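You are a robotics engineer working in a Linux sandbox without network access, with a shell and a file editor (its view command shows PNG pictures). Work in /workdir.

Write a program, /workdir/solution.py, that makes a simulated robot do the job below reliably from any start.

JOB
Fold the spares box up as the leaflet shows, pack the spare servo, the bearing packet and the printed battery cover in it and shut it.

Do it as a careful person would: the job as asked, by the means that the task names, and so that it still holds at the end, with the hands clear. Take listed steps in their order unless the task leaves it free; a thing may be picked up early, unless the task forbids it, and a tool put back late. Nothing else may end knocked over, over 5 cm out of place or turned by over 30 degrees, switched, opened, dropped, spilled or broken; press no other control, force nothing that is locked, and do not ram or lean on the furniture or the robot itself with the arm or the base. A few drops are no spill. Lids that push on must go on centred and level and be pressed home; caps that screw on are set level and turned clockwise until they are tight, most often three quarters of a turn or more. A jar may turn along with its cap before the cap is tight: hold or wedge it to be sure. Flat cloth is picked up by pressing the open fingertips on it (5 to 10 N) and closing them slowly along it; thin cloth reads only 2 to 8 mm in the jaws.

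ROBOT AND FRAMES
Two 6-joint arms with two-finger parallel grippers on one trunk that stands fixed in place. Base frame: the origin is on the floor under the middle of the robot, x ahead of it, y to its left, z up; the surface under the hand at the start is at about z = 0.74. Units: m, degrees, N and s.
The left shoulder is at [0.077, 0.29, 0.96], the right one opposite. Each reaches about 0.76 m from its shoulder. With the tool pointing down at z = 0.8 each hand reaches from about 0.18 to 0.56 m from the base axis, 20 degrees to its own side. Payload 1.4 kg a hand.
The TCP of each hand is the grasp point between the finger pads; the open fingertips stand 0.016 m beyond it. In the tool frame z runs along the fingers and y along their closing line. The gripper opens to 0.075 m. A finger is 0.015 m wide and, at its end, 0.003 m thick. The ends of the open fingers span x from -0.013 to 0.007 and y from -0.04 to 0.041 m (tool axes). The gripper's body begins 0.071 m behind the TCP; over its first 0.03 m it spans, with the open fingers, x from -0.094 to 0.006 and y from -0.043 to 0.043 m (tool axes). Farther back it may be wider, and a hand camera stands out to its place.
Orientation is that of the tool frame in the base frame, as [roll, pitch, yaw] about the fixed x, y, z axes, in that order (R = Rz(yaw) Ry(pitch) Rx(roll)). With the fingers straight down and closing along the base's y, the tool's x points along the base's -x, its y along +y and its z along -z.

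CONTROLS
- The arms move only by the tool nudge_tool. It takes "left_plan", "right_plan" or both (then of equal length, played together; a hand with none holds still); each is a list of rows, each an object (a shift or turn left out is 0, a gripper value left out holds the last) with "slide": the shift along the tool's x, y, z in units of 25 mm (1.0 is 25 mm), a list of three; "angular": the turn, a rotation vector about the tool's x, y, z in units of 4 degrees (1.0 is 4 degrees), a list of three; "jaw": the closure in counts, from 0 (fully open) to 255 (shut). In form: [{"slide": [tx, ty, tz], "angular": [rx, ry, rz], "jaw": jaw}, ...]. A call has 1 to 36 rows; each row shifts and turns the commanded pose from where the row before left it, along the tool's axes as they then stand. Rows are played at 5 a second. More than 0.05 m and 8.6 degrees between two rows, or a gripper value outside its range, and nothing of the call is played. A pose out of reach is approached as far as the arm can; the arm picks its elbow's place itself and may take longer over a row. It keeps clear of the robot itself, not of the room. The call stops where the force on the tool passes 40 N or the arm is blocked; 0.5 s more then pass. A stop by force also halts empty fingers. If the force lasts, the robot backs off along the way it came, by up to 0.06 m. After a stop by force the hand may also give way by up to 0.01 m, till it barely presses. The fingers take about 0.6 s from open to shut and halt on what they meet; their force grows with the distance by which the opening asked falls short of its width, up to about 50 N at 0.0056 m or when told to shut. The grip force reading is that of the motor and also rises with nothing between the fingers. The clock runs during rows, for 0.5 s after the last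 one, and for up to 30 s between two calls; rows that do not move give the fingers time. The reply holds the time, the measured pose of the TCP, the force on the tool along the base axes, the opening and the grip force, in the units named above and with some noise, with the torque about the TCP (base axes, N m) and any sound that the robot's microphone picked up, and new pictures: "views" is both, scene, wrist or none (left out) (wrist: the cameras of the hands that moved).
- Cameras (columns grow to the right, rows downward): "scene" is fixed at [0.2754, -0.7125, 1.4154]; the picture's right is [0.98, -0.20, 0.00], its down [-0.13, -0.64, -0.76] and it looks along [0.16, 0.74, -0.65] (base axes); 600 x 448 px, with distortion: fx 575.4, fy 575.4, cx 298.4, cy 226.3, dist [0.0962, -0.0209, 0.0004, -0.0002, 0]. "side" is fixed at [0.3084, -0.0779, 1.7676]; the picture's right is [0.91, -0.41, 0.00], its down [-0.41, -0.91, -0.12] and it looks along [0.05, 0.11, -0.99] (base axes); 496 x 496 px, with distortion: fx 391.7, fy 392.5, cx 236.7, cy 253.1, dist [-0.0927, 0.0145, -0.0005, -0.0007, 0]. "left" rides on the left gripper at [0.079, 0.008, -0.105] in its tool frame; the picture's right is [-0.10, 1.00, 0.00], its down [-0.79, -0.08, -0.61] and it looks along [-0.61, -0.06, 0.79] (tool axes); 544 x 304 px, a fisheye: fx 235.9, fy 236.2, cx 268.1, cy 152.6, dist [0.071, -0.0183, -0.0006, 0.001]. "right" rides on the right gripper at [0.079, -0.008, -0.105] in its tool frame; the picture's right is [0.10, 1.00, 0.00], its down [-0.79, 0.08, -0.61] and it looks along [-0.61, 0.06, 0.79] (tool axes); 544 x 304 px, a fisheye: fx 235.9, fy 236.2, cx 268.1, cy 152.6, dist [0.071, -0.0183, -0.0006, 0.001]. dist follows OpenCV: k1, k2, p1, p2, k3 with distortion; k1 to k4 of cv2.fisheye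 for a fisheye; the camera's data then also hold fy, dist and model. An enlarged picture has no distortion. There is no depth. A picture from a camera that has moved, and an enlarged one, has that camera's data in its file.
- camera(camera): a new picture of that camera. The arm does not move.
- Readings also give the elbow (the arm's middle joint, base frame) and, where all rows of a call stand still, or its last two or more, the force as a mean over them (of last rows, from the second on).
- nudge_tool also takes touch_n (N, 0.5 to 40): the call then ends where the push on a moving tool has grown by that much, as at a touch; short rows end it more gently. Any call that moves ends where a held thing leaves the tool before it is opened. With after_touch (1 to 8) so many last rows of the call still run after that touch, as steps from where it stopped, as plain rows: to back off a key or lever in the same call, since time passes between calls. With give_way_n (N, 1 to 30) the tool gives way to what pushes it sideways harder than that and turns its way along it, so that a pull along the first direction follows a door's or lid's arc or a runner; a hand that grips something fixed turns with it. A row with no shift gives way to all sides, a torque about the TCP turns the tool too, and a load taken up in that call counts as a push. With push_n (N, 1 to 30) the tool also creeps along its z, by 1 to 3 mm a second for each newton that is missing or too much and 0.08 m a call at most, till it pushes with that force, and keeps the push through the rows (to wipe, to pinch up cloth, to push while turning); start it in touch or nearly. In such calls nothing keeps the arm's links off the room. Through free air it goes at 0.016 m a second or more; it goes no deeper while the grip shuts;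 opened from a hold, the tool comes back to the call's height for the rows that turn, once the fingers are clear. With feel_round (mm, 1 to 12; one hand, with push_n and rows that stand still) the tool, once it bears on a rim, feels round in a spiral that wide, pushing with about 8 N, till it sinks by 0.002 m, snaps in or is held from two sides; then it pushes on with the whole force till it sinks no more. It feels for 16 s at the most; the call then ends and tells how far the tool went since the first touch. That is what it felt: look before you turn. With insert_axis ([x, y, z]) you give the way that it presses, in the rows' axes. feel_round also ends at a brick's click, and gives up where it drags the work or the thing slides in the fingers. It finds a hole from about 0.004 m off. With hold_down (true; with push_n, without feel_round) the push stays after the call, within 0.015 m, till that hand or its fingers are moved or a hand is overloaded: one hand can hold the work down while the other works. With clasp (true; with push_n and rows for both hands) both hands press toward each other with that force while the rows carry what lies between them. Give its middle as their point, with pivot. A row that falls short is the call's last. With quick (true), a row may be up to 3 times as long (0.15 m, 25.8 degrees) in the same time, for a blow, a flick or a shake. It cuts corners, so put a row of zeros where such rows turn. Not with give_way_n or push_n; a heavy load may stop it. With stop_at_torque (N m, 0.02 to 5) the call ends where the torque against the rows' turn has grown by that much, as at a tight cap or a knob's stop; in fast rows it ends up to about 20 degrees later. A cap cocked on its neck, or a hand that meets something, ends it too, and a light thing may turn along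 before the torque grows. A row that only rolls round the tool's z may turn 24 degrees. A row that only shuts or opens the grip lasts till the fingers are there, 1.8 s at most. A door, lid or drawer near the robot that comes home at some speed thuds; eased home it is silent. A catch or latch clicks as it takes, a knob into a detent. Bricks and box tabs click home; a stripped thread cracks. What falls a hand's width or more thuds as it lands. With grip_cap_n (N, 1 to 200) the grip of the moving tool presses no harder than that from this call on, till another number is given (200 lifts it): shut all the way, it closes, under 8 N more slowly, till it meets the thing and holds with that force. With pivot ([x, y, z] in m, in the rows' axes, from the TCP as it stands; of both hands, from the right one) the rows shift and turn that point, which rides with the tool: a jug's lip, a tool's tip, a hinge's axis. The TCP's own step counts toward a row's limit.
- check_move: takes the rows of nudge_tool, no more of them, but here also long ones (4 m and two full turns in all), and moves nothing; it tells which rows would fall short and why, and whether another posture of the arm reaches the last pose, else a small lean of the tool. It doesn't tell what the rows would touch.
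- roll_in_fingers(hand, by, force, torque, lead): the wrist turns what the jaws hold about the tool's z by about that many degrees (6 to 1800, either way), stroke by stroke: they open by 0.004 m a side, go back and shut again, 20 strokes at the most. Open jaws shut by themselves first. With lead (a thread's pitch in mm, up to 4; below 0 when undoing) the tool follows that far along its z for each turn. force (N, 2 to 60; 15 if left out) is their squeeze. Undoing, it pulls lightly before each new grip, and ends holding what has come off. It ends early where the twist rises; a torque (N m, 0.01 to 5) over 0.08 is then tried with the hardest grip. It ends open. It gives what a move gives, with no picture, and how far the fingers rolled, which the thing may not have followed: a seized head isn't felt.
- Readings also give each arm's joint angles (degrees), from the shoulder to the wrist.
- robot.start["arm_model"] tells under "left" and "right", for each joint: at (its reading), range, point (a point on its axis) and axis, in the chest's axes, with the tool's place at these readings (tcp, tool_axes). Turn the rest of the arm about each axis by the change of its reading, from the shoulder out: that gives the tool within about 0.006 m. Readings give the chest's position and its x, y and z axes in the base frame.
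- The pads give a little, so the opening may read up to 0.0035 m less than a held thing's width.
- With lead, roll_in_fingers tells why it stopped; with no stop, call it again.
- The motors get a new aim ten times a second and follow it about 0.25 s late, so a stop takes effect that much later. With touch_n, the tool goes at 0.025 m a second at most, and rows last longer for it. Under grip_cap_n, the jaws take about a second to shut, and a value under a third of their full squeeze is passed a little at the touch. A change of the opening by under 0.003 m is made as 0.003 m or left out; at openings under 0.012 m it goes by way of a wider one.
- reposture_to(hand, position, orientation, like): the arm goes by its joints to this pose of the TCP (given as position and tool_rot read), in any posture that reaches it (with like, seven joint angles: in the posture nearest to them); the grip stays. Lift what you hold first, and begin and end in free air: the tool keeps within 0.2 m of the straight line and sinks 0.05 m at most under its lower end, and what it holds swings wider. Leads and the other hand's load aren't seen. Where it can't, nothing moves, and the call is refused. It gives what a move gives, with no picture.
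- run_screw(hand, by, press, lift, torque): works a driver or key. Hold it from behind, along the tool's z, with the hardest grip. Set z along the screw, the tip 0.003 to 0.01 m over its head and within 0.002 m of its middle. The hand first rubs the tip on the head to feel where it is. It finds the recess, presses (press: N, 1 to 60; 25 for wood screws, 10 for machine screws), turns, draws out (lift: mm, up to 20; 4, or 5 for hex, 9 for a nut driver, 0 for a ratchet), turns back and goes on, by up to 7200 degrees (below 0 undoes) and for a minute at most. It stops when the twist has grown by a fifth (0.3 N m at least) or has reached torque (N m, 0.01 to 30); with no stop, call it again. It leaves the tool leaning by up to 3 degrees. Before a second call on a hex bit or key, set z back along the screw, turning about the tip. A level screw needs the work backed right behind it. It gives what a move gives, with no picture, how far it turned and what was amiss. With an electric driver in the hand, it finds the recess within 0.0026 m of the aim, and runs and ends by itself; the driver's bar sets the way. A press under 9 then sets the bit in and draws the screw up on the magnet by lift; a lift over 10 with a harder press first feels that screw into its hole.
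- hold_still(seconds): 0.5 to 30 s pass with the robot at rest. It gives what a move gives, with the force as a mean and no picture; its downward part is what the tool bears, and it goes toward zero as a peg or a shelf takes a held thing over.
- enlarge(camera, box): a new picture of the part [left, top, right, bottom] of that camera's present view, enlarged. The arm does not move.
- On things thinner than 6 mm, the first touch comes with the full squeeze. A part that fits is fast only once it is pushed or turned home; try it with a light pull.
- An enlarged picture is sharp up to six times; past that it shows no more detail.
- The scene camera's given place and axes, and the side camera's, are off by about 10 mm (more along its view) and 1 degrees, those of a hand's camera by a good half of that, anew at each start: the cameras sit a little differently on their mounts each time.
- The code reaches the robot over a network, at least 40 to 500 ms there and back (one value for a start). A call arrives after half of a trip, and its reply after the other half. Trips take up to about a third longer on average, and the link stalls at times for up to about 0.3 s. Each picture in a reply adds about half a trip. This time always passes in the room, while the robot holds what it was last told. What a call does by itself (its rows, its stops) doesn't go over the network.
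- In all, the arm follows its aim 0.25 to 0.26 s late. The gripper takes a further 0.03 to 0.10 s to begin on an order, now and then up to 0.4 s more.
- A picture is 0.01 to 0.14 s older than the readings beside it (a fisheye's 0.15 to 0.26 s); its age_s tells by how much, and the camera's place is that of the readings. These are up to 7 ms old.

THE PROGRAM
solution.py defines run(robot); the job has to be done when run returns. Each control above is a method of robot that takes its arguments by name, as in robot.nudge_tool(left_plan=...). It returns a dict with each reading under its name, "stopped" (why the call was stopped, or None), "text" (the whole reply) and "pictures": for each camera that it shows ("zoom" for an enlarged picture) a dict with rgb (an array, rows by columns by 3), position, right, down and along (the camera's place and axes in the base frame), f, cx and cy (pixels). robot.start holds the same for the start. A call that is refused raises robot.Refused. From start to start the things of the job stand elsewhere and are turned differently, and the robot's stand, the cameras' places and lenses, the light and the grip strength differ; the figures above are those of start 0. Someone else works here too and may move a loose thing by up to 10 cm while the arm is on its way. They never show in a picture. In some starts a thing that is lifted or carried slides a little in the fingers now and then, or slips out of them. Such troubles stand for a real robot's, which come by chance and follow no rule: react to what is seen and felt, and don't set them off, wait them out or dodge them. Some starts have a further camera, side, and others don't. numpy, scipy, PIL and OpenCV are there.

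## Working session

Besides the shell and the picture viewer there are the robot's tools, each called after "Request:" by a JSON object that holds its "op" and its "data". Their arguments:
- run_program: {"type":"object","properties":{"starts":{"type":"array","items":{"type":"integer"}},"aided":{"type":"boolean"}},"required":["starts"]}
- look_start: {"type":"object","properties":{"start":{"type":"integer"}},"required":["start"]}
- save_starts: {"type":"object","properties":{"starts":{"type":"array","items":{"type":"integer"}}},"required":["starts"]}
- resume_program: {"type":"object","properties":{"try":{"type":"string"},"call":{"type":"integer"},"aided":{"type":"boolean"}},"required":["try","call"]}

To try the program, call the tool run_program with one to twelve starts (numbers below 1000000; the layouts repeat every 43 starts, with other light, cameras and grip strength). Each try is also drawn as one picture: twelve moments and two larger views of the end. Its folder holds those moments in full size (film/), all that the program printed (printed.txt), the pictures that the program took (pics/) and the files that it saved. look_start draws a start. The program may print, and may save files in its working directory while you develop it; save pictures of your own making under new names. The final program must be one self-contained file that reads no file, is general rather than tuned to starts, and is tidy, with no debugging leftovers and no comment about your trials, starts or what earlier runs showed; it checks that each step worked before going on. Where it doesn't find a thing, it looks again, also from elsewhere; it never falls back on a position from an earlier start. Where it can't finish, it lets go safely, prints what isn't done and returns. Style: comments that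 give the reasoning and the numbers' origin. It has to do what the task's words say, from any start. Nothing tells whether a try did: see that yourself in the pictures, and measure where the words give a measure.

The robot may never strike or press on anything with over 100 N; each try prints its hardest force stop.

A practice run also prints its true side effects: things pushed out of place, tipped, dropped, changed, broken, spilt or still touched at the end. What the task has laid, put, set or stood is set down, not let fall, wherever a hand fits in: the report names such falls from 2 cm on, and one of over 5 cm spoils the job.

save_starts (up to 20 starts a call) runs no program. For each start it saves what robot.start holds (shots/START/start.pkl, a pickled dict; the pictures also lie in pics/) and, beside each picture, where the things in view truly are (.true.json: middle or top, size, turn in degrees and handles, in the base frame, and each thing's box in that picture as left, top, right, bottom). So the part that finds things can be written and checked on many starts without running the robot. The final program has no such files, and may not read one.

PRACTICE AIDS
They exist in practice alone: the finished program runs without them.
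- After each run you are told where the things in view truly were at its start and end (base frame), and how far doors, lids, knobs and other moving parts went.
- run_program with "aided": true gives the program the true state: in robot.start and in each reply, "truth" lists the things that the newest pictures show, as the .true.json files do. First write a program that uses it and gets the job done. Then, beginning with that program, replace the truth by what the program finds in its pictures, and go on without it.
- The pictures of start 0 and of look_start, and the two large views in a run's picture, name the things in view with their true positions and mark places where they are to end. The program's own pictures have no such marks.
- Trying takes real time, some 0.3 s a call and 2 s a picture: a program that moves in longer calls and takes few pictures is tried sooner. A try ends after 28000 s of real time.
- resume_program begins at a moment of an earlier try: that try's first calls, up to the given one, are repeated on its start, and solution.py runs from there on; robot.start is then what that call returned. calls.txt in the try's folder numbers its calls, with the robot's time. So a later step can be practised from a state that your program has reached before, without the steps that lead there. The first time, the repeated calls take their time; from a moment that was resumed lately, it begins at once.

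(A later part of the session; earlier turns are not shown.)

Request:
{"op": "run_program", "data": {"starts": [31,32,33,34,35,36,37,38,39,40,41,42], "aided": false}}

```text
start 31: the program ran to its end; ended at 963 s after 431 calls; force stops 0; side effects: none; picture: runs/087_start31/film.png
truly, at the start (base frame, m): spares box middle [0.332, 0.045, 0.741], turned -66.0 degrees; spare servo middle [0.288, 0.245, 0.75], turned 59.0 degrees; spares box inside top [0.333, 0.045, 0.742], turned -66.0 degrees; bearing packet middle [0.423, 0.247, 0.75], turned -61.0 degrees; printed battery cover middle [0.34, -0.168, 0.749], turned -64.0 degrees; spares box left back ear middle [0.366, 0.184, 0.741], turned to 0.0 degrees (shut 90.0, open 0.0); spares box right front ear middle [0.297, -0.095, 0.741], turned to -0.0 degrees (shut 90.0, open 0.0); spares box right side middle [0.379, -0.058, 0.741], turned to -0.0 degrees (shut 90.0, open 0.0); spares box left side middle [0.285, 0.148, 0.741], turned to 0.0 degrees (shut 90.0, open 0.0); spares box left lid wing middle [0.451, 0.212, 0.741], turned to -0.0 degrees (shut 90.0, open 0.0); spares box front wall middle [0.25, 0.008, 0.741], turned to -0.0 degrees (shut 90.0, open 0.0); spares box wall top middle [0.224, -0.005, 0.741], turned to -0.0 degrees (shut 90.0, open 0.0); spares box back wall middle [0.413, 0.082, 0.741], turned to -0.0 degrees (shut 90.0, open 0.0); spares box inner wall middle [0.197, -0.017, 0.741], turned to -0.0 degrees (shut 90.0, open 0.0); spares box right back ear middle [0.459, -0.021, 0.741], turned to 0.0 degrees (shut 90.0, open 0.0); spares box left front ear middle [0.204, 0.11, 0.741], turned to -0.0 degrees (shut 90.0, open 0.0)
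truly, at the end (base frame, m): spares box middle [0.386, 0.006, 0.741], turned -91.0 degrees; spare servo middle [0.389, 0.056, 0.752], turned -4.0 degrees; spares box inside top [0.388, 0.006, 0.742], turned -91.0 degrees; bearing packet middle [0.388, 0.008, 0.751], turned 179.0 degrees; printed battery cover middle [0.392, -0.039, 0.751], turned -92.0 degrees; orange plug middle [0.295, -0.262, 0.746], turned -90.0 degrees; red plug middle [0.385, -0.262, 0.746], turned -90.0 degrees; yellow plug middle [0.25, -0.382, 0.746], turned -90.0 degrees; blue plug middle [0.34, -0.382, 0.746], turned -90.0 degrees; white tray middle [0.415, 0.405, 0.758], turned -90.0 degrees; spares box left side middle [0.389, 0.092, 0.768], turned to 90.8 degrees (shut 90.0, open 0.0); spares box left lid wing middle [0.392, 0.087, 0.772], turned to 94.3 degrees (shut 90.0, open 0.0); spares box left front ear middle [0.328, 0.064, 0.767], turned to 89.6 degrees (shut 90.0, open 0.0); spares box right side middle [0.384, -0.08, 0.768], turned to 89.7 degrees (shut 90.0, open 0.0); spares box right lid wing middle [0.388, -0.075, 0.772], turned to 94.4 degrees (shut 90.0, open 0.0); spares box right front ear middle [0.325, -0.049, 0.768], turned to 89.6 degrees (shut 90.0, open 0.0)
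truly, parts that move: spares box left back ear turns from 90 (shut) to 0 (open) degrees: 0 at the start, -69.5 to 172.1 on the way, 89.6 at the end; spares box right front ear turns from 90 (shut) to 0 (open) degrees: -0 at the start, -69.6 to 163.9 on the way, 89.6 at the end; spares box right side turns from 90 (shut) to 0 (open) degrees: -0 at the start, -0 to 162.3 on the way, 89.7 at the end; spares box left side turns from 90 (shut) to 0 (open) degrees: 0 at the start, 0 to 162.1 on the way, 90.8 at the end; spares box left lid wing turns from 90 (shut) to 0 (open) degrees: -0 at the start, -0 to 172 on the way, 94.3 at the end; spares box front wall turns from 90 (shut) to 0 (open) degrees: -0 at the start, -0.3 to 90.4 on the way, 89.5 at the end; spares box wall top turns from 90 (shut) to 0 (open) degrees: -0 at the start, -0 to 99.7 on the way, 87.6 at the end; spares box back wall turns from 90 (shut) to 0 (open) degrees: -0 at the start, -1.6 to 90.5 on the way, 87.9 at the end
The box is folded, packed and shut.

start 32: the program ran to its end; ended at 1002 s after 404 calls; force stops 0; side effects: none; picture: runs/087_start32/film.png
truly, at the start (base frame, m): spares box middle [0.403, 0.071, 0.741], turned -93.0 degrees; spare servo middle [0.261, 0.282, 0.75], turned -144.0 degrees; spares box inside top [0.405, 0.071, 0.742], turned -93.0 degrees; bearing packet middle [0.466, 0.288, 0.749], turned 161.0 degrees; printed battery cover middle [0.444, -0.117, 0.749], turned -35.0 degrees; spares box right front ear middle [0.308, -0.036, 0.741], turned to -0.0 degrees (shut 90.0, open 0.0); spares box wall top middle [0.285, 0.078, 0.741], turned to -0.0 degrees (shut 90.0, open 0.0); spares box inner wall middle [0.256, 0.08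, 0.741], turned to -0.0 degrees (shut 90.0, open 0.0); spares box front wall middle [0.314, 0.077, 0.741], turned to -0.0 degrees (shut 90.0, open 0.0); spares box right side middle [0.397, -0.041, 0.741], turned to -0.0 degrees (shut 90.0, open 0.0); orange plug middle [0.295, -0.212, 0.746], turned -90.0 degrees; spares box left front ear middle [0.321, 0.189, 0.741], turned to -0.0 degrees (shut 90.0, open 0.0); red plug middle [0.385, -0.212, 0.746], turned -90.0 degrees; spares box right back ear middle [0.485, -0.046, 0.741], turned to 0.0 degrees (shut 90.0, open 0.0); spares box left side middle [0.41, 0.184, 0.741], turned to -0.0 degrees (shut 90.0, open 0.0); spares box back wall middle [0.492, 0.066, 0.741], turned to -0.0 degrees (shut 90.0, open 0.0)
truly, at the end (base frame, m): spares box middle [0.374, -0.002, 0.741], turned -92.0 degrees; spare servo middle [0.378, 0.048, 0.752], turned 175.0 degrees; bearing packet middle [0.376, 0.002, 0.751], turned -3.0 degrees; printed battery cover middle [0.377, -0.05, 0.751], turned -95.0 degrees; orange plug middle [0.295, -0.212, 0.746], turned -90.0 degrees; yellow plug middle [0.25, -0.332, 0.746], turned -90.0 degrees; blue plug middle [0.34, -0.332, 0.746], turned -90.0 degrees; red plug middle [0.385, -0.212, 0.746], turned -90.0 degrees; spares box right side middle [0.371, -0.088, 0.768], turned to 91.3 degrees (shut 90.0, open 0.0); spares box right lid wing middle [0.374, -0.083, 0.774], turned to 94.7 degrees (shut 90.0, open 0.0); spares box left side middle [0.378, 0.083, 0.768], turned to 91.0 degrees (shut 90.0, open 0.0); spares box left lid wing middle [0.38, 0.078, 0.774], turned to 94.7 degrees (shut 90.0, open 0.0); spares box left front ear middle [0.317, 0.056, 0.767], turned to 89.6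 degrees (shut 90.0, open 0.0); spares box right front ear middle [0.312, -0.056, 0.767], turned to 89.6 degrees (shut 90.0, open 0.0); white tray middle [0.415, 0.455, 0.758], turned -90.0 degrees; spares box wall top middle [0.314, 0.0, 0.795], turned to 87.1 degrees (shut 90.0, open 0.0)
truly, parts that move: spares box right front ear turns from 90 (shut) to 0 (open) degrees: -0 at the start, -72 to 164.4 on the way, 89.6 at the end; spares box wall top turns from 90 (shut) to 0 (open) degrees: -0 at the start, -0 to 99.5 on the way, 87.1 at the end; spares box inner wall turns from 90 (shut) to 0 (open) degrees: -0 at the start, -0 to 108.7 on the way, 92.1 at the end; spares box front wall turns from 90 (shut) to 0 (open) degrees: -0 at the start, -0.4 to 90.5 on the way, 89.5 at the end; spares box right side turns from 90 (shut) to 0 (open) degrees: -0 at the start, -0 to 163 on the way, 91.3 at the end; spares box left front ear turns from 90 (shut) to 0 (open) degrees: -0 at the start, -71.8 to 163.2 on the way, 89.6 at the end; spares box right back ear turns from 90 (shut) to 0 (open) degrees: 0 at the start, -74.7 to 172.1 on the way, 90.2 at the end; spares box left side turns from 90 (shut) to 0 (open) degrees: -0 at the start, -0 to 162.7 on the way, 91 at the end
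The box is folded, packed and shut.

start 33: the program ran to its end; ended at 937 s after 419 calls; force stops 0; side effects: none; picture: runs/087_start33/film.png
truly, at the start (base frame, m): spares box middle [0.321, -0.068, 0.741], turned -84.0 degrees; spare servo middle [0.209, 0.136, 0.75], turned -109.0 degrees; spares box inside top [0.322, -0.067, 0.742], turned -84.0 degrees; bearing packet middle [0.516, 0.121, 0.749], turned 108.0 degrees; printed battery cover middle [0.346, -0.281, 0.749], turned -90.0 degrees; spares box left side middle [0.308, 0.045, 0.741], turned to -0.0 degrees (shut 90.0, open 0.0); spares box left back ear middle [0.396, 0.054, 0.741], turned to 0.0 degrees (shut 90.0, open 0.0); spares box left front ear middle [0.22, 0.035, 0.741], turned to -0.0 degrees (shut 90.0, open 0.0); spares box right front ear middle [0.244, -0.189, 0.741], turned to -0.0 degrees (shut 90.0, open 0.0); spares box right side middle [0.333, -0.18, 0.741], turned to -0.0 degrees (shut 90.0, open 0.0); spares box left lid wing middle [0.486, 0.054, 0.741], turned to 0.0 degrees (shut 90.0, open 0.0); spares box front wall middle [0.232, -0.077, 0.741], turned to -0.0 degrees (shut 90.0, open 0.0); white tray middle [0.365, 0.305, 0.758], turned -90.0 degrees; spares box wall top middle [0.203, -0.08, 0.741], turned to -0.0 degrees (shut 90.0, open 0.0); spares box back wall middle [0.409, -0.058, 0.741], turned to -0.0 degrees (shut 90.0, open 0.0); spares box right back ear middle [0.421, -0.17, 0.741], turned to 0.0 degrees (shut 90.0, open 0.0)
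truly, at the end (base frame, m): spares box middle [0.372, -0.031, 0.741], turned -91.0 degrees; spare servo middle [0.378, 0.021, 0.752], turned -2.0 degrees; spares box inside top [0.373, -0.031, 0.742], turned -91.0 degrees; bearing packet middle [0.373, -0.027, 0.751], turned -1.0 degrees; printed battery cover middle [0.377, -0.078, 0.751], turned -91.0 degrees; white tray middle [0.365, 0.305, 0.758], turned -90.0 degrees; orange plug middle [0.245, -0.362, 0.746], turned -90.0 degrees; red plug middle [0.335, -0.362, 0.746], turned -90.0 degrees; spares box right side middle [0.371, -0.116, 0.768], turned to 91.0 degrees (shut 90.0, open 0.0); spares box right front ear middle [0.311, -0.086, 0.767], turned to 89.6 degrees (shut 90.0, open 0.0); blue plug middle [0.29, -0.482, 0.746], turned -90.0 degrees; spares box left side middle [0.373, 0.055, 0.768], turned to 91.2 degrees (shut 90.0, open 0.0); spares box left lid wing middle [0.375, 0.05, 0.775], turned to 94.1 degrees (shut 90.0, open 0.0); spares box wall top middle [0.312, -0.03, 0.795], turned to 86.8 degrees (shut 90.0, open 0.0); yellow plug middle [0.2, -0.482, 0.746], turned -90.0 degrees; black strap reel middle [0.3, 0.5, 0.755], turned -90.0 degrees
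truly, parts that move: spares box left side turns from 90 (shut) to 0 (open) degrees: -0 at the start, -0 to 163.1 on the way, 91.2 at the end; spares box left back ear turns from 90 (shut) to 0 (open) degrees: 0 at the start, -76.3 to 172.1 on the way, 89.8 at the end; spares box left front ear turns from 90 (shut) to 0 (open) degrees: -0 at the start, -72.6 to 163.7 on the way, 89.6 at the end; spares box right front ear turns from 90 (shut) to 0 (open) degrees: -0 at the start, -72.7 to 163.5 on the way, 89.6 at the end; spares box right side turns from 90 (shut) to 0 (open) degrees: -0 at the start, -0 to 163.1 on the way, 91 at the end; spares box left lid wing turns from 90 (shut) to 0 (open) degrees: 0 at the start, 0 to 172 on the way, 94.1 at the end; spares box front wall turns from 90 (shut) to 0 (open) degrees: -0 at the start, -0.1 to 90.4 on the way, 89.5 at the end; spares box wall top turns from 90 (shut) to 0 (open) degrees: -0 at the start, -0 to 98 on the way, 86.8 at the end
The box is folded, packed and shut.

start 34: the program ran to its end; ended at 1119 s after 413 calls; force stops 0; side effects: none; picture: runs/087_start34/film.png
truly, at the start (base frame, m): spares box middle [0.467, -0.049, 0.741], turned -116.0 degrees; spare servo middle [0.351, 0.143, 0.75], turned -39.0 degrees; spares box inside top [0.468, -0.05, 0.742], turned -116.0 degrees; bearing packet middle [0.62, 0.095, 0.749], turned -103.0 degrees; printed battery cover middle [0.417, -0.246, 0.749], turned 67.0 degrees; spares box inner wall middle [0.334, 0.016, 0.741], turned to -0.0 degrees (shut 90.0, open 0.0); spares box wall top middle [0.36, 0.003, 0.741], turned to -0.0 degrees (shut 90.0, open 0.0); spares box front wall middle [0.387, -0.01, 0.741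], turned to -0.0 degrees (shut 90.0, open 0.0); spares box left front ear middle [0.436, 0.091, 0.741], turned to -0.0 degrees (shut 90.0, open 0.0); spares box right front ear middle [0.337, -0.111, 0.741], turned to -0.0 degrees (shut 90.0, open 0.0); spares box left side middle [0.517, 0.052, 0.741], turned to -0.0 degrees (shut 90.0, open 0.0); spares box right side middle [0.417, -0.151, 0.741], turned to -0.0 degrees (shut 90.0, open 0.0); spares box right back ear middle [0.496, -0.19, 0.741], turned to 0.0 degrees (shut 90.0, open 0.0); orange plug middle [0.395, -0.362, 0.746], turned -90.0 degrees; spares box back wall middle [0.547, -0.089, 0.741], turned to -0.0 degrees (shut 90.0, open 0.0); spares box left back ear middle [0.596, 0.013, 0.741], turned to 0.0 degrees (shut 90.0, open 0.0)
truly, at the end (base frame, m): spares box middle [0.381, -0.037, 0.741], turned -90.0 degrees; spare servo middle [0.382, 0.013, 0.752], turned -2.0 degrees; spares box inside top [0.382, -0.036, 0.742], turned -90.0 degrees; bearing packet middle [0.382, -0.033, 0.751], turned 179.0 degrees; printed battery cover middle [0.388, -0.082, 0.751], turned 90.0 degrees; orange plug middle [0.395, -0.362, 0.746], turned -90.0 degrees; spares box right side middle [0.381, -0.122, 0.768], turned to 91.3 degrees (shut 90.0, open 0.0); spares box right lid wing middle [0.385, -0.117, 0.772], turned to 95.3 degrees (shut 90.0, open 0.0); spares box right front ear middle [0.321, -0.093, 0.767], turned to 89.6 degrees (shut 90.0, open 0.0); spares box wall top middle [0.321, -0.037, 0.795], turned to 87.3 degrees (shut 90.0, open 0.0); red plug middle [0.485, -0.362, 0.746], turned -90.0 degrees; yellow plug middle [0.35, -0.482, 0.746], turned -90.0 degrees; spares box right back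 ear middle [0.441, -0.093, 0.767], turned to 89.6 degrees (shut 90.0, open 0.0); spares box front wall middle [0.318, -0.037, 0.768], turned to 89.5 degrees (shut 90.0, open 0.0); spares box inner wall middle [0.324, -0.037, 0.769], turned to 92.0 degrees (shut 90.0, open 0.0); spares box lid flap middle [0.327, -0.037, 0.766], turned to 84.8 degrees (shut 90.0, open 0.0)
truly, parts that move: spares box inner wall turns from 90 (shut) to 0 (open) degrees: -0 at the start, -0 to 109.1 on the way, 92 at the end; spares box wall top turns from 90 (shut) to 0 (open) degrees: -0 at the start, -0.1 to 95.7 on the way, 87.3 at the end; spares box front wall turns from 90 (shut) to 0 (open) degrees: -0 at the start, -0.5 to 90.4 on the way, 89.5 at the end; spares box left front ear turns from 90 (shut) to 0 (open) degrees: -0 at the start, -71.5 to 163.1 on the way, 89.6 at the end; spares box right front ear turns from 90 (shut) to 0 (open) degrees: -0 at the start, -72.8 to 162.5 on the way, 89.6 at the end; spares box left side turns from 90 (shut) to 0 (open) degrees: -0 at the start, -0 to 162.9 on the way, 91.2 at the end; spares box right side turns from 90 (shut) to 0 (open) degrees: -0 at the start, -0 to 163.2 on the way, 91.3 at the end; spares box right back ear turns from 90 (shut) to 0 (open) degrees: 0 at the start, -76.9 to 172 on the way, 89.6 at the end
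The box is folded, packed and shut.

start 35: the program ran to its end; ended at 960 s after 409 calls; force stops 0; side effects: none; picture: runs/087_start35/film.png
truly, at the start (base frame, m): spares box middle [0.43, -0.001, 0.741], turned -92.0 degrees; spare servo middle [0.318, 0.166, 0.75], turned 77.0 degrees; spares box inside top [0.431, -0.001, 0.742], turned -92.0 degrees; bearing packet middle [0.642, 0.168, 0.749], turned -157.0 degrees; printed battery cover middle [0.436, -0.214, 0.749], turned 70.0 degrees; spares box left front ear middle [0.345, 0.115, 0.741], turned to -0.0 degrees (shut 90.0, open 0.0); spares box left side middle [0.434, 0.112, 0.741], turned to -0.0 degrees (shut 90.0, open 0.0); spares box right front ear middle [0.337, -0.11, 0.741], turned to -0.0 degrees (shut 90.0, open 0.0); spares box left back ear middle [0.523, 0.109, 0.741], turned to 0.0 degrees (shut 90.0, open 0.0); white tray middle [0.465, 0.355, 0.758], turned -90.0 degrees; spares box inner wall middle [0.283, 0.005, 0.741], turned to -0.0 degrees (shut 90.0, open 0.0); spares box wall top middle [0.312, 0.004, 0.741], turned to -0.0 degrees (shut 90.0, open 0.0); spares box front wall middle [0.341, 0.002, 0.741], turned to -0.0 degrees (shut 90.0, open 0.0); spares box right side middle [0.426, -0.114, 0.741], turned to -0.0 degrees (shut 90.0, open 0.0); spares box back wall middle [0.519, -0.004, 0.741], turned to -0.0 degrees (shut 90.0, open 0.0); spares box left lid wing middle [0.612, 0.095, 0.741], turned to 0.0 degrees (shut 90.0, open 0.0)
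truly, at the end (base frame, m): spares box middle [0.376, 0.018, 0.741], turned -89.0 degrees; spare servo middle [0.379, 0.068, 0.752], turned -180.0 degrees; spares box inside top [0.377, 0.018, 0.742], turned -89.0 degrees; bearing packet middle [0.378, 0.019, 0.751], turned -178.0 degrees; printed battery cover middle [0.381, -0.027, 0.751], turned 91.0 degrees; orange plug middle [0.345, -0.312, 0.746], turned -90.0 degrees; red plug middle [0.435, -0.312, 0.746], turned -90.0 degrees; yellow plug middle [0.3, -0.432, 0.746], turned -90.0 degrees; spares box left side middle [0.374, 0.104, 0.768], turned to 91.3 degrees (shut 90.0, open 0.0); spares box left lid wing middle [0.377, 0.1, 0.774], turned to 92.7 degrees (shut 90.0, open 0.0); spares box left front ear middle [0.315, 0.073, 0.767], turned to 89.6 degrees (shut 90.0, open 0.0); blue plug middle [0.39, -0.432, 0.746], turned -90.0 degrees; white tray middle [0.465, 0.355, 0.758], turned -90.0 degrees; spares box right side middle [0.377, -0.068, 0.768], turned to 89.5 degrees (shut 90.0, open 0.0); spares box right lid wing middle [0.38, -0.063, 0.774], turned to 94.6 degrees (shut 90.0, open 0.0); spares box wall top middle [0.316, 0.017, 0.795], turned to 87.9 degrees (shut 90.0, open 0.0)
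truly, parts that move: spares box left front ear turns from 90 (shut) to 0 (open) degrees: -0 at the start, -72.1 to 161.8 on the way, 89.6 at the end; spares box left side turns from 90 (shut) to 0 (open) degrees: -0 at the start, -0 to 163 on the way, 91.3 at the end; spares box right front ear turns from 90 (shut) to 0 (open) degrees: -0 at the start, -71.7 to 163.5 on the way, 89.6 at the end; spares box left back ear turns from 90 (shut) to 0 (open) degrees: 0 at the start, -74.8 to 172.1 on the way, 89.6 at the end; spares box inner wall turns from 90 (shut) to 0 (open) degrees: -0 at the start, -0 to 107.2 on the way, 91.3 at the end; spares box wall top turns from 90 (shut) to 0 (open) degrees: -0 at the start, -0 to 100.4 on the way, 87.9 at the end; spares box front wall turns from 90 (shut) to 0 (open) degrees: -0 at the start, -0 to 90.5 on the way, 89.5 at the end; spares box right side turns from 90 (shut) to 0 (open) degrees: -0 at the start, -0 to 162.9 on the way, 89.5 at the end
The box is folded, packed and shut.

start 36: the program ran to its end; ended at 1278 s after 566 calls; force stops 0; side effects: none; picture: runs/087_start36/film.png
truly, at the start (base frame, m): spares box middle [0.326, 0.021, 0.741], turned -61.0 degrees; spare servo middle [0.241, 0.191, 0.75], turned -101.0 degrees; spares box inside top [0.327, 0.021, 0.742], turned -61.0 degrees; bearing packet middle [0.472, 0.181, 0.751], turned 0.0 degrees; printed battery cover middle [0.473, -0.148, 0.749], turned 147.0 degrees; spares box right front ear middle [0.302, -0.121, 0.741], turned to -0.0 degrees (shut 90.0, open 0.0); spares box right side middle [0.381, -0.079, 0.741], turned to -0.0 degrees (shut 90.0, open 0.0); spares box left side middle [0.272,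 0.12, 0.741], turned to 0.0 degrees (shut 90.0, open 0.0); spares box left back ear middle [0.35, 0.162, 0.741], turned to 0.0 degrees (shut 90.0, open 0.0); spares box front wall middle [0.248, -0.022, 0.741], turned to -0.0 degrees (shut 90.0, open 0.0); spares box wall top middle [0.222, -0.036, 0.741], turned to -0.0 degrees (shut 90.0, open 0.0); spares box inner wall middle [0.197, -0.05, 0.741], turned to -0.0 degrees (shut 90.0, open 0.0); spares box left front ear middle [0.194, 0.077, 0.741], turned to 0.0 degrees (shut 90.0, open 0.0); spares box right back ear middle [0.458, -0.036, 0.741], turned to 0.0 degrees (shut 90.0, open 0.0); spares box back wall middle [0.405, 0.063, 0.741], turned to -0.0 degrees (shut 90.0, open 0.0); spares box left lid wing middle [0.433, 0.196, 0.741], turned to 0.0 degrees (shut 90.0, open 0.0)
truly, at the end (base frame, m): spares box middle [0.383, 0.011, 0.741], turned -87.0 degrees; spare servo middle [0.386, 0.062, 0.752], turned 0.0 degrees; spares box inside top [0.384, 0.011, 0.742], turned -87.0 degrees; bearing packet middle [0.385, 0.015, 0.751], turned 3.0 degrees; printed battery cover middle [0.392, -0.036, 0.751], turned 92.0 degrees; red plug middle [0.335, -0.312, 0.746], turned -90.0 degrees; orange plug middle [0.245, -0.312, 0.746], turned -90.0 degrees; white tray middle [0.365, 0.355, 0.758], turned -90.0 degrees; blue plug middle [0.29, -0.432, 0.746], turned -90.0 degrees; spares box right side middle [0.387, -0.074, 0.768], turned to 91.3 degrees (shut 90.0, open 0.0); spares box right front ear middle [0.325, -0.048, 0.767], turned to 89.6 degrees (shut 90.0, open 0.0); spares box left side middle [0.379, 0.097, 0.768], turned to 91.2 degrees (shut 90.0, open 0.0); yellow plug middle [0.2, -0.432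, 0.746], turned -90.0 degrees; spares box left lid wing middle [0.383, 0.092, 0.772], turned to 94.9 degrees (shut 90.0, open 0.0); spares box left front ear middle [0.32, 0.065, 0.767], turned to 89.6 degrees (shut 90.0, open 0.0); spares box wall top middle [0.323, 0.009, 0.795], turned to 86.3 degrees (shut 90.0, open 0.0)
truly, parts that move: spares box right front ear turns from 90 (shut) to 0 (open) degrees: -0 at the start, -71.6 to 162.4 on the way, 89.6 at the end; spares box right side turns from 90 (shut) to 0 (open) degrees: -0 at the start, -0 to 162.8 on the way, 91.3 at the end; spares box left side turns from 90 (shut) to 0 (open) degrees: 0 at the start, 0 to 161.9 on the way, 91.2 at the end; spares box left back ear turns from 90 (shut) to 0 (open) degrees: 0 at the start, -68.5 to 172.1 on the way, 89.6 at the end; spares box front wall turns from 90 (shut) to 0 (open) degrees: -0 at the start, -0 to 90.5 on the way, 89.5 at the end; spares box wall top turns from 90 (shut) to 0 (open) degrees: -0 at the start, -0 to 87.8 on the way, 86.3 at the end; spares box inner wall turns from 90 (shut) to 0 (open) degrees: -0 at the start, -0 to 108.6 on the way, 93 at the end; spares box left front ear turns from 90 (shut) to 0 (open) degrees: 0 at the start, -68.5 to 164 on the way, 89.6 at the end
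The box is folded, packed and shut.

start 37: the program ran to its end; ended at 1105 s after 497 calls; force stops 0; side effects: none; picture: runs/087_start37/film.png
truly, at the start (base frame, m): spares box middle [0.308, 0.016, 0.741], turned -78.0 degrees; spare servo middle [0.192, 0.192, 0.75], turned 58.0 degrees; spares box inside top [0.31, 0.016, 0.742], turned -78.0 degrees; bearing packet middle [0.449, 0.184, 0.751], turned 163.0 degrees; printed battery cover middle [0.372, -0.192, 0.749], turned -31.0 degrees; spares box left back ear middle [0.372, 0.144, 0.741], turned to 0.0 degrees (shut 90.0, open 0.0); spares box left side middle [0.285, 0.127, 0.741], turned to -0.0 degrees (shut 90.0, open 0.0); spares box left lid wing middle [0.461, 0.153, 0.741], turned to -0.0 degrees (shut 90.0, open 0.0); spares box back wall middle [0.396, 0.034, 0.741], turned to -0.0 degrees (shut 90.0, open 0.0); spares box right front ear middle [0.244, -0.113, 0.741], turned to -0.0 degrees (shut 90.0, open 0.0); white tray middle [0.365, 0.355, 0.758], turned -90.0 degrees; spares box front wall middle [0.221, -0.002, 0.741], turned to -0.0 degrees (shut 90.0, open 0.0); spares box right side middle [0.332, -0.095, 0.741], turned to -0.0 degrees (shut 90.0, open 0.0); spares box wall top middle [0.192, -0.009, 0.741], turned to -0.0 degrees (shut 90.0, open 0.0); spares box left front ear middle [0.198, 0.108, 0.741], turned to -0.0 degrees (shut 90.0, open 0.0); spares box lid middle [0.479, 0.052, 0.741], turned to 0.0 degrees (shut 90.0, open 0.0)
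truly, at the end (base frame, m): spares box middle [0.385, -0.017, 0.741], turned -93.0 degrees; spare servo middle [0.384, 0.032, 0.752], turned -1.0 degrees; bearing packet middle [0.385, -0.017, 0.751], turned 178.0 degrees; printed battery cover middle [0.392, -0.065, 0.751], turned -93.0 degrees; orange plug middle [0.245, -0.312, 0.746], turned -90.0 degrees; red plug middle [0.335, -0.312, 0.746], turned -90.0 degrees; white tray middle [0.365, 0.355, 0.758], turned -90.0 degrees; blue plug middle [0.29, -0.432, 0.746], turned -90.0 degrees; yellow plug middle [0.2, -0.432, 0.746], turned -90.0 degrees; spares box left side middle [0.389, 0.068, 0.768], turned to 91.3 degrees (shut 90.0, open 0.0); spares box left lid wing middle [0.392, 0.064, 0.772], turned to 94.6 degrees (shut 90.0, open 0.0); spares box right side middle [0.381, -0.103, 0.768], turned to 89.6 degrees (shut 90.0, open 0.0); spares box right lid wing middle [0.384, -0.098, 0.772], turned to 94.8 degrees (shut 90.0, open 0.0); spares box left front ear middle [0.328, 0.042, 0.767], turned to 89.6 degrees (shut 90.0, open 0.0); spares box right front ear middle [0.322, -0.071, 0.768], turned to 89.6 degrees (shut 90.0, open 0.0); spares box wall top middle [0.325, -0.014, 0.795], turned to 88.1 degrees (shut 90.0, open 0.0)
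truly, parts that move: spares box left back ear turns from 90 (shut) to 0 (open) degrees: 0 at the start, -73.5 to 172.1 on the way, 89.6 at the end; spares box left side turns from 90 (shut) to 0 (open) degrees: -0 at the start, -0 to 162.5 on the way, 91.3 at the end; spares box left lid wing turns from 90 (shut) to 0 (open) degrees: -0 at the start, -0 to 172 on the way, 94.6 at the end; spares box back wall turns from 90 (shut) to 0 (open) degrees: -0 at the start, -1.8 to 90.5 on the way, 87.9 at the end; spares box right front ear turns from 90 (shut) to 0 (open) degrees: -0 at the start, -72.3 to 162.5 on the way, 89.6 at the end; spares box front wall turns from 90 (shut) to 0 (open) degrees: -0 at the start, -0.2 to 90.4 on the way, 89.5 at the end; spares box right side turns from 90 (shut) to 0 (open) degrees: -0 at the start, -0 to 163 on the way, 89.6 at the end; spares box wall top turns from 90 (shut) to 0 (open) degrees: -0 at the start, -0 to 89.7 on the way, 88.1 at the end
The box is folded, packed and shut.

start 38: the program ran to its end; ended at 1058 s after 364 calls; force stops 0; side effects: none; picture: runs/087_start38/film.png
truly, at the start (base frame, m): spares box middle [0.468, 0.015, 0.741], turned -71.0 degrees; spare servo middle [0.355, 0.25, 0.75], turned -167.0 degrees; spares box inside top [0.469, 0.016, 0.742], turned -71.0 degrees; bearing packet middle [0.491, 0.247, 0.749], turned 8.0 degrees; printed battery cover middle [0.333, -0.188, 0.749], turned 60.0 degrees; spares box inner wall middle [0.329, -0.033, 0.741], turned to -0.0 degrees (shut 90.0, open 0.0); spares box wall top middle [0.356, -0.024, 0.741], turned to -0.0 degrees (shut 90.0, open 0.0); spares box front wall middle [0.384, -0.014, 0.741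], turned to -0.0 degrees (shut 90.0, open 0.0); spares box right front ear middle [0.421, -0.12, 0.741], turned to -0.0 degrees (shut 90.0, open 0.0); spares box left front ear middle [0.347, 0.092, 0.741], turned to -0.0 degrees (shut 90.0, open 0.0); orange plug middle [0.345, -0.262, 0.746], turned -90.0 degrees; spares box left side middle [0.43, 0.122, 0.741], turned to -0.0 degrees (shut 90.0, open 0.0); spares box right side middle [0.505, -0.091, 0.741], turned to -0.0 degrees (shut 90.0, open 0.0); red plug middle [0.435, -0.262, 0.746], turned -90.0 degrees; spares box left back ear middle [0.514, 0.151, 0.741], turned to 0.0 degrees (shut 90.0, open 0.0); yellow plug middle [0.3, -0.382, 0.746], turned -90.0 degrees
truly, at the end (base frame, m): spares box middle [0.387, 0.008, 0.741], turned -89.0 degrees; spare servo middle [0.391, 0.055, 0.752], turned -178.0 degrees; printed battery cover middle [0.386, -0.041, 0.751], turned 89.0 degrees; orange plug middle [0.345, -0.262, 0.746], turned -90.0 degrees; yellow plug middle [0.3, -0.382, 0.746], turned -90.0 degrees; red plug middle [0.435, -0.262, 0.746], turned -90.0 degrees; blue plug middle [0.39, -0.382, 0.746], turned -90.0 degrees; spares box left side middle [0.386, 0.093, 0.768], turned to 91.2 degrees (shut 90.0, open 0.0); spares box right side middle [0.388, -0.078, 0.768], turned to 90.2 degrees (shut 90.0, open 0.0); spares box left lid wing middle [0.389, 0.088, 0.772], turned to 95.1 degrees (shut 90.0, open 0.0); spares box right lid wing middle [0.391, -0.073, 0.772], turned to 95.0 degrees (shut 90.0, open 0.0); spares box left front ear middle [0.326, 0.063, 0.767], turned to 89.6 degrees (shut 90.0, open 0.0); white tray middle [0.465, 0.405, 0.758], turned -90.0 degrees; spares box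 wall top middle [0.327, 0.007, 0.795], turned to 87.1 degrees (shut 90.0, open 0.0); spares box left back ear middle [0.446, 0.065, 0.767], turned to 90.5 degrees (shut 90.0, open 0.0); spares box right back ear middle [0.447, -0.049, 0.768], turned to 90.0 degrees (shut 90.0, open 0.0)
truly, parts that move: spares box inner wall turns from 90 (shut) to 0 (open) degrees: -0 at the start, -0 to 108.1 on the way, 92.2 at the end; spares box wall top turns from 90 (shut) to 0 (open) degrees: -0 at the start, -0 to 101.9 on the way, 87.1 at the end; spares box front wall turns from 90 (shut) to 0 (open) degrees: -0 at the start, -0 to 90.5 on the way, 89.5 at the end; spares box right front ear turns from 90 (shut) to 0 (open) degrees: -0 at the start, -72.2 to 162.7 on the way, 89.6 at the end; spares box left front ear turns from 90 (shut) to 0 (open) degrees: -0 at the start, -72.5 to 162.4 on the way, 89.6 at the end; spares box left side turns from 90 (shut) to 0 (open) degrees: -0 at the start, -0 to 163.1 on the way, 91.2 at the end; spares box right side turns from 90 (shut) to 0 (open) degrees: -0 at the start, -0 to 163 on the way, 90.2 at the end; spares box left back ear turns from 90 (shut) to 0 (open) degrees: 0 at the start, -76.3 to 172.1 on the way, 90.5 at the end
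The box is folded, packed and shut.

start 39: the program ran to its end; ended at 1309 s after 786 calls; force stops 0; side effects: none; picture: runs/087_start39/film.png
truly, at the start (base frame, m): spares box middle [0.391, -0.124, 0.741], turned -105.0 degrees; spare servo middle [0.435, 0.097, 0.75], turned -59.0 degrees; spares box inside top [0.392, -0.124, 0.742], turned -105.0 degrees; bearing packet middle [0.34, 0.097, 0.749], turned 99.0 degrees; printed battery cover middle [0.322, -0.318, 0.749], turned -118.0 degrees; spares box right side middle [0.361, -0.233, 0.741], turned to -0.0 degrees (shut 90.0, open 0.0); spares box right front ear middle [0.276, -0.209, 0.741], turned to -0.0 degrees (shut 90.0, open 0.0); spares box left front ear middle [0.335, 0.008, 0.741], turned to -0.0 degrees (shut 90.0, open 0.0); spares box front wall middle [0.305, -0.101, 0.741], turned to -0.0 degrees (shut 90.0, open 0.0); spares box right back ear middle [0.447, -0.256, 0.741], turned to 0.0 degrees (shut 90.0, open 0.0); spares box wall top middle [0.277, -0.093, 0.741], turned to -0.0 degrees (shut 90.0, open 0.0); spares box inner wall middle [0.249, -0.085, 0.741], turned to -0.0 degrees (shut 90.0, open 0.0); spares box back wall middle [0.477, -0.148, 0.741], turned to -0.0 degrees (shut 90.0, open 0.0); spares box left side middle [0.421, -0.015, 0.741], turned to -0.0 degrees (shut 90.0, open 0.0); spares box right lid wing middle [0.536, -0.27, 0.741], turned to 0.0 degrees (shut 90.0, open 0.0); orange plug middle [0.345, -0.412, 0.746], turned -90.0 degrees
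truly, at the end (base frame, m): spares box middle [0.381, -0.039, 0.741], turned -89.0 degrees; spare servo middle [0.414, 0.098, 0.75], turned 0.0 degrees; spares box inside top [0.383, -0.039, 0.742], turned -89.0 degrees; bearing packet middle [0.337, 0.113, 0.749], turned 1.0 degrees; printed battery cover middle [0.385, -0.085, 0.751], turned -90.0 degrees; spares box right side middle [0.384, -0.125, 0.768], turned to 90.6 degrees (shut 90.0, open 0.0); orange plug middle [0.345, -0.412, 0.746], turned -90.0 degrees; white tray middle [0.465, 0.255, 0.758], turned -90.0 degrees; spares box wall top middle [0.321, -0.041, 0.795], turned to 87.3 degrees (shut 90.0, open 0.0); red plug middle [0.435, -0.412, 0.746], turned -90.0 degrees; black strap reel middle [0.4, 0.45, 0.755], turned -90.0 degrees; spares box right back ear middle [0.443, -0.094, 0.767], turned to 89.2 degrees (shut 90.0, open 0.0); spares box front wall middle [0.319, -0.041, 0.768], turned to 89.5 degrees (shut 90.0, open 0.0); spares box inner wall middle [0.324, -0.041, 0.769], turned to 91.9 degrees (shut 90.0, open 0.0); spares box left side middle [0.379, 0.046, 0.768], turned to 91.3 degrees (shut 90.0, open 0.0); spares box left front ear middle [0.32, 0.015, 0.767], turned to 89.6 degrees (shut 90.0, open 0.0)
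truly, parts that move: spares box right side turns from 90 (shut) to 0 (open) degrees: -0 at the start, -0 to 162.8 on the way, 90.6 at the end; spares box right front ear turns from 90 (shut) to 0 (open) degrees: -0 at the start, -71.9 to 162.6 on the way, 89.6 at the end; spares box left front ear turns from 90 (shut) to 0 (open) degrees: -0 at the start, -51.7 to 162.4 on the way, 89.6 at the end; spares box front wall turns from 90 (shut) to 0 (open) degrees: -0 at the start, -0.1 to 90.4 on the way, 89.5 at the end; spares box right back ear turns from 90 (shut) to 0 (open) degrees: 0 at the start, -74.5 to 172 on the way, 89.2 at the end; spares box wall top turns from 90 (shut) to 0 (open) degrees: -0 at the start, -0 to 88.8 on the way, 87.3 at the end; spares box inner wall turns from 90 (shut) to 0 (open) degrees: -0 at the start, -0 to 108.6 on the way, 91.9 at the end; spares box back wall turns from 90 (shut) to 0 (open) degrees: -0 at the start, -1.7 to 85.4 on the way, 30.7 at the end
Stopped: the servo is not in the box. Not done: packing it, shutting it.

start 40: the program ran to its end; ended at 1079 s after 688 calls; force stops 0; side effects: none; picture: runs/087_start40/film.png
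truly, at the start (base frame, m): spares box middle [0.353, -0.114, 0.741], turned -115.0 degrees; spare servo middle [0.427, 0.097, 0.75], turned 24.0 degrees; spares box inside top [0.354, -0.114, 0.742], turned -115.0 degrees; bearing packet middle [0.593, 0.071, 0.749], turned 165.0 degrees; printed battery cover middle [0.396, -0.318, 0.749], turned -55.0 degrees; black strap reel middle [0.35, 0.45, 0.755], turned -90.0 degrees; spares box right back ear middle [0.386, -0.253, 0.741], turned to 0.0 degrees (shut 90.0, open 0.0); spares box right side middle [0.305, -0.216, 0.741], turned to -0.0 degrees (shut 90.0, open 0.0); red strap reel middle [0.47, 0.44, 0.755], turned -90.0 degrees; spares box back wall middle [0.434, -0.151, 0.741], turned to -0.0 degrees (shut 90.0, open 0.0); spares box right lid wing middle [0.471, -0.281, 0.741], turned to 0.0 degrees (shut 90.0, open 0.0); spares box right front ear middle [0.225, -0.179, 0.741], turned to -0.0 degrees (shut 90.0, open 0.0); spares box lid middle [0.511, -0.187, 0.741], turned to -0.0 degrees (shut 90.0, open 0.0); spares box front wall middle [0.272, -0.076, 0.741], turned to -0.0 degrees (shut 90.0, open 0.0); red plug middle [0.385, -0.412, 0.746], turned -90.0 degrees; spares box wall top middle [0.245, -0.064, 0.741], turned to -0.0 degrees (shut 90.0, open 0.0)
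truly, at the end (base frame, m): spares box middle [0.391, -0.049, 0.741], turned -93.0 degrees; spare servo middle [0.398, -0.001, 0.752], turned -7.0 degrees; spares box inside top [0.393, -0.049, 0.742], turned -93.0 degrees; bearing packet middle [0.393, -0.047, 0.751], turned 178.0 degrees; printed battery cover middle [0.393, -0.096, 0.751], turned -92.0 degrees; white tray middle [0.415, 0.255, 0.758], turned -90.0 degrees; orange plug middle [0.295, -0.412, 0.746], turned -90.0 degrees; spares box right side middle [0.387, -0.134, 0.768], turned to 91.1 degrees (shut 90.0, open 0.0); spares box right lid wing middle [0.391, -0.13, 0.772], turned to 94.5 degrees (shut 90.0, open 0.0); spares box right front ear middle [0.329, -0.102, 0.767], turned to 89.6 degrees (shut 90.0, open 0.0); red plug middle [0.385, -0.412, 0.746], turned -90.0 degrees; black strap reel middle [0.35, 0.45, 0.755], turned -90.0 degrees; spares box wall top middle [0.331, -0.045, 0.795], turned to 86.6 degrees (shut 90.0, open 0.0); spares box right back ear middle [0.448, -0.108, 0.767], turned to 89.6 degrees (shut 90.0, open 0.0); spares box front wall middle [0.329, -0.045, 0.768], turned to 89.5 degrees (shut 90.0, open 0.0); spares box inner wall middle [0.334, -0.046, 0.769], turned to 92.7 degrees (shut 90.0, open 0.0)
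truly, parts that move: spares box right back ear turns from 90 (shut) to 0 (open) degrees: 0 at the start, -76.2 to 172.1 on the way, 89.6 at the end; spares box right side turns from 90 (shut) to 0 (open) degrees: -0 at the start, -0 to 163 on the way, 91.1 at the end; spares box back wall turns from 90 (shut) to 0 (open) degrees: -0 at the start, -1.7 to 90.4 on the way, 87.9 at the end; spares box right lid wing turns from 90 (shut) to 0 (open) degrees: 0 at the start, 0 to 172 on the way, 94.5 at the end; spares box right front ear turns from 90 (shut) to 0 (open) degrees: -0 at the start, -72.7 to 163.1 on the way, 89.6 at the end; spares box lid turns from 90 (shut) to 0 (open) degrees: -0 at the start, -0.2 to 95.1 on the way, 95.1 at the end; spares box front wall turns from 90 (shut) to 0 (open) degrees: -0 at the start, -0.1 to 90.4 on the way, 89.5 at the end; spares box wall top turns from 90 (shut) to 0 (open) degrees: -0 at the start, -0 to 88 on the way, 86.6 at the end
The box is folded, packed and shut.

start 41: the program ran to its end; ended at 1095 s after 423 calls; force stops 0; side effects: none; picture: runs/087_start41/film.png
truly, at the start (base frame, m): spares box middle [0.395, 0.02, 0.741], turned -66.0 degrees; spare servo middle [0.452, 0.247, 0.75], turned 41.0 degrees; spares box inside top [0.396, 0.021, 0.742], turned -66.0 degrees; bearing packet middle [0.554, 0.25, 0.749], turned -25.0 degrees; printed battery cover middle [0.472, -0.17, 0.749], turned -83.0 degrees; spares box left back ear middle [0.431, 0.159, 0.741], turned to 0.0 degrees (shut 90.0, open 0.0); spares box left side middle [0.35, 0.124, 0.741], turned to -0.0 degrees (shut 90.0, open 0.0); spares box left front ear middle [0.268, 0.088, 0.741], turned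 to -0.0 degrees (shut 90.0, open 0.0); spares box left lid wing middle [0.517, 0.185, 0.741], turned to 0.0 degrees (shut 90.0, open 0.0); spares box inner wall middle [0.259, -0.039, 0.741], turned to -0.0 degrees (shut 90.0, open 0.0); spares box wall top middle [0.286, -0.027, 0.741], turned to -0.0 degrees (shut 90.0, open 0.0); white tray middle [0.465, 0.405, 0.758], turned -90.0 degrees; spares box front wall middle [0.313, -0.015, 0.741], turned to -0.0 degrees (shut 90.0, open 0.0); spares box right front ear middle [0.358, -0.119, 0.741], turned to -0.0 degrees (shut 90.0, open 0.0); spares box back wall middle [0.477, 0.056, 0.741], turned to -0.0 degrees (shut 90.0, open 0.0); spares box right side middle [0.44, -0.083, 0.741], turned to -0.0 degrees (shut 90.0, open 0.0)
truly, at the end (base frame, m): spares box middle [0.376, 0.011, 0.741], turned -87.0 degrees; spare servo middle [0.378, 0.061, 0.752], turned 3.0 degrees; spares box inside top [0.377, 0.011, 0.742], turned -87.0 degrees; bearing packet middle [0.373, 0.007, 0.751], turned -178.0 degrees; printed battery cover middle [0.381, -0.038, 0.751], turned -86.0 degrees; orange plug middle [0.345, -0.262, 0.746], turned -90.0 degrees; yellow plug middle [0.3, -0.382, 0.746], turned -90.0 degrees; red plug middle [0.435, -0.262, 0.746], turned -90.0 degrees; blue plug middle [0.39, -0.382, 0.746], turned -90.0 degrees; spares box right side middle [0.38, -0.075, 0.768], turned to 90.8 degrees (shut 90.0, open 0.0); spares box left side middle [0.372, 0.096, 0.768], turned to 90.8 degrees (shut 90.0, open 0.0); spares box right lid wing middle [0.383, -0.07, 0.772], turned to 93.7 degrees (shut 90.0, open 0.0); spares box left lid wing middle [0.375, 0.092, 0.772], turned to 94.3 degrees (shut 90.0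, open 0.0); spares box left front ear middle [0.313, 0.064, 0.767], turned to 89.6 degrees (shut 90.0, open 0.0); white tray middle [0.465, 0.405, 0.758], turned -90.0 degrees; spares box wall top middle [0.316, 0.008, 0.795], turned to 88.9 degrees (shut 90.0, open 0.0)
truly, parts that move: spares box left back ear turns from 90 (shut) to 0 (open) degrees: 0 at the start, -73.4 to 172 on the way, 89.6 at the end; spares box left side turns from 90 (shut) to 0 (open) degrees: -0 at the start, -0 to 162.7 on the way, 90.8 at the end; spares box left front ear turns from 90 (shut) to 0 (open) degrees: -0 at the start, -71.7 to 165.3 on the way, 89.6 at the end; spares box left lid wing turns from 90 (shut) to 0 (open) degrees: 0 at the start, 0 to 172 on the way, 94.3 at the end; spares box inner wall turns from 90 (shut) to 0 (open) degrees: -0 at the start, -0 to 105.4 on the way, 90.3 at the end; spares box wall top turns from 90 (shut) to 0 (open) degrees: -0 at the start, -0.1 to 99.5 on the way, 88.9 at the end; spares box front wall turns from 90 (shut) to 0 (open) degrees: -0 at the start, -0.2 to 90.5 on the way, 89.5 at the end; spares box right front ear turns from 90 (shut) to 0 (open) degrees: -0 at the start, -71.4 to 162.7 on the way, 89.6 at the end
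The box is folded, packed and shut.

start 42: the program ran to its end; ended at 1077 s after 499 calls; force stops 0; side effects: none; picture: runs/087_start42/film.png
truly, at the start (base frame, m): spares box middle [0.412, -0.042, 0.741], turned -78.0 degrees; spare servo middle [0.299, 0.142, 0.75], turned -51.0 degrees; spares box inside top [0.413, -0.042, 0.742], turned -78.0 degrees; bearing packet middle [0.525, 0.145, 0.749], turned -50.0 degrees; printed battery cover middle [0.291, -0.267, 0.749], turned -23.0 degrees; spares box right front ear middle [0.349, -0.171, 0.741], turned to -0.0 degrees (shut 90.0, open 0.0); spares box left front ear middle [0.301, 0.049, 0.741], turned to -0.0 degrees (shut 90.0, open 0.0); spares box left side middle [0.388, 0.068, 0.741], turned to -0.0 degrees (shut 90.0, open 0.0); spares box right side middle [0.436, -0.153, 0.741], turned to -0.0 degrees (shut 90.0, open 0.0); spares box front wall middle [0.325, -0.061, 0.741], turned to -0.0 degrees (shut 90.0, open 0.0); spares box wall top middle [0.296, -0.067, 0.741], turned to -0.0 degrees (shut 90.0, open 0.0); spares box inner wall middle [0.268, -0.073, 0.741], turned to -0.0 degrees (shut 90.0, open 0.0); spares box left back ear middle [0.475, 0.087, 0.741], turned to 0.0 degrees (shut 90.0, open 0.0); spares box right back ear middle [0.522, -0.134, 0.741], turned to 0.0 degrees (shut 90.0, open 0.0); red plug middle [0.385, -0.362, 0.746], turned -90.0 degrees; orange plug middle [0.295, -0.362, 0.746], turned -90.0 degrees
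truly, at the end (base frame, m): spares box middle [0.371, -0.02, 0.741], turned -88.0 degrees; spare servo middle [0.374, 0.029, 0.752], turned 0.0 degrees; spares box inside top [0.372, -0.02, 0.742], turned -88.0 degrees; bearing packet middle [0.37, -0.018, 0.751], turned 2.0 degrees; printed battery cover middle [0.371, -0.067, 0.751], turned -89.0 degrees; orange plug middle [0.295, -0.362, 0.746], turned -90.0 degrees; white tray middle [0.415, 0.305, 0.758], turned -90.0 degrees; red plug middle [0.385, -0.362, 0.746], turned -90.0 degrees; spares box right side middle [0.373, -0.106, 0.768], turned to 91.3 degrees (shut 90.0, open 0.0); spares box wall top middle [0.31, -0.022, 0.795], turned to 87.4 degrees (shut 90.0, open 0.0); spares box left side middle [0.368, 0.065, 0.768], turned to 91.1 degrees (shut 90.0, open 0.0); black strap reel middle [0.35, 0.5, 0.755], turned -90.0 degrees; spares box left lid wing middle [0.371, 0.061, 0.772], turned to 94.9 degrees (shut 90.0, open 0.0); blue plug middle [0.34, -0.482, 0.746], turned -90.0 degrees; spares box front wall middle [0.308, -0.022, 0.768], turned to 89.5 degrees (shut 90.0, open 0.0); yellow plug middle [0.25, -0.482, 0.746], turned -90.0 degrees
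truly, parts that move: spares box right front ear turns from 90 (shut) to 0 (open) degrees: -0 at the start, -72.3 to 162.1 on the way, 89.6 at the end; spares box left front ear turns from 90 (shut) to 0 (open) degrees: -0 at the start, -73 to 163.6 on the way, 89.6 at the end; spares box left side turns from 90 (shut) to 0 (open) degrees: -0 at the start, -0 to 163.4 on the way, 91.1 at the end; spares box right side turns from 90 (shut) to 0 (open) degrees: -0 at the start, -0 to 163 on the way, 91.3 at the end; spares box front wall turns from 90 (shut) to 0 (open) degrees: -0 at the start, -0.2 to 90.4 on the way, 89.5 at the end; spares box wall top turns from 90 (shut) to 0 (open) degrees: -0 at the start, -0 to 99.6 on the way, 87.4 at the end; spares box inner wall turns from 90 (shut) to 0 (open) degrees: -0 at the start, -0 to 108.1 on the way, 91.8 at the end; spares box left back ear turns from 90 (shut) to 0 (open) degrees: 0 at the start, -77.3 to 172.1 on the way, 89.6 at the end
The box is folded, packed and shut.
```

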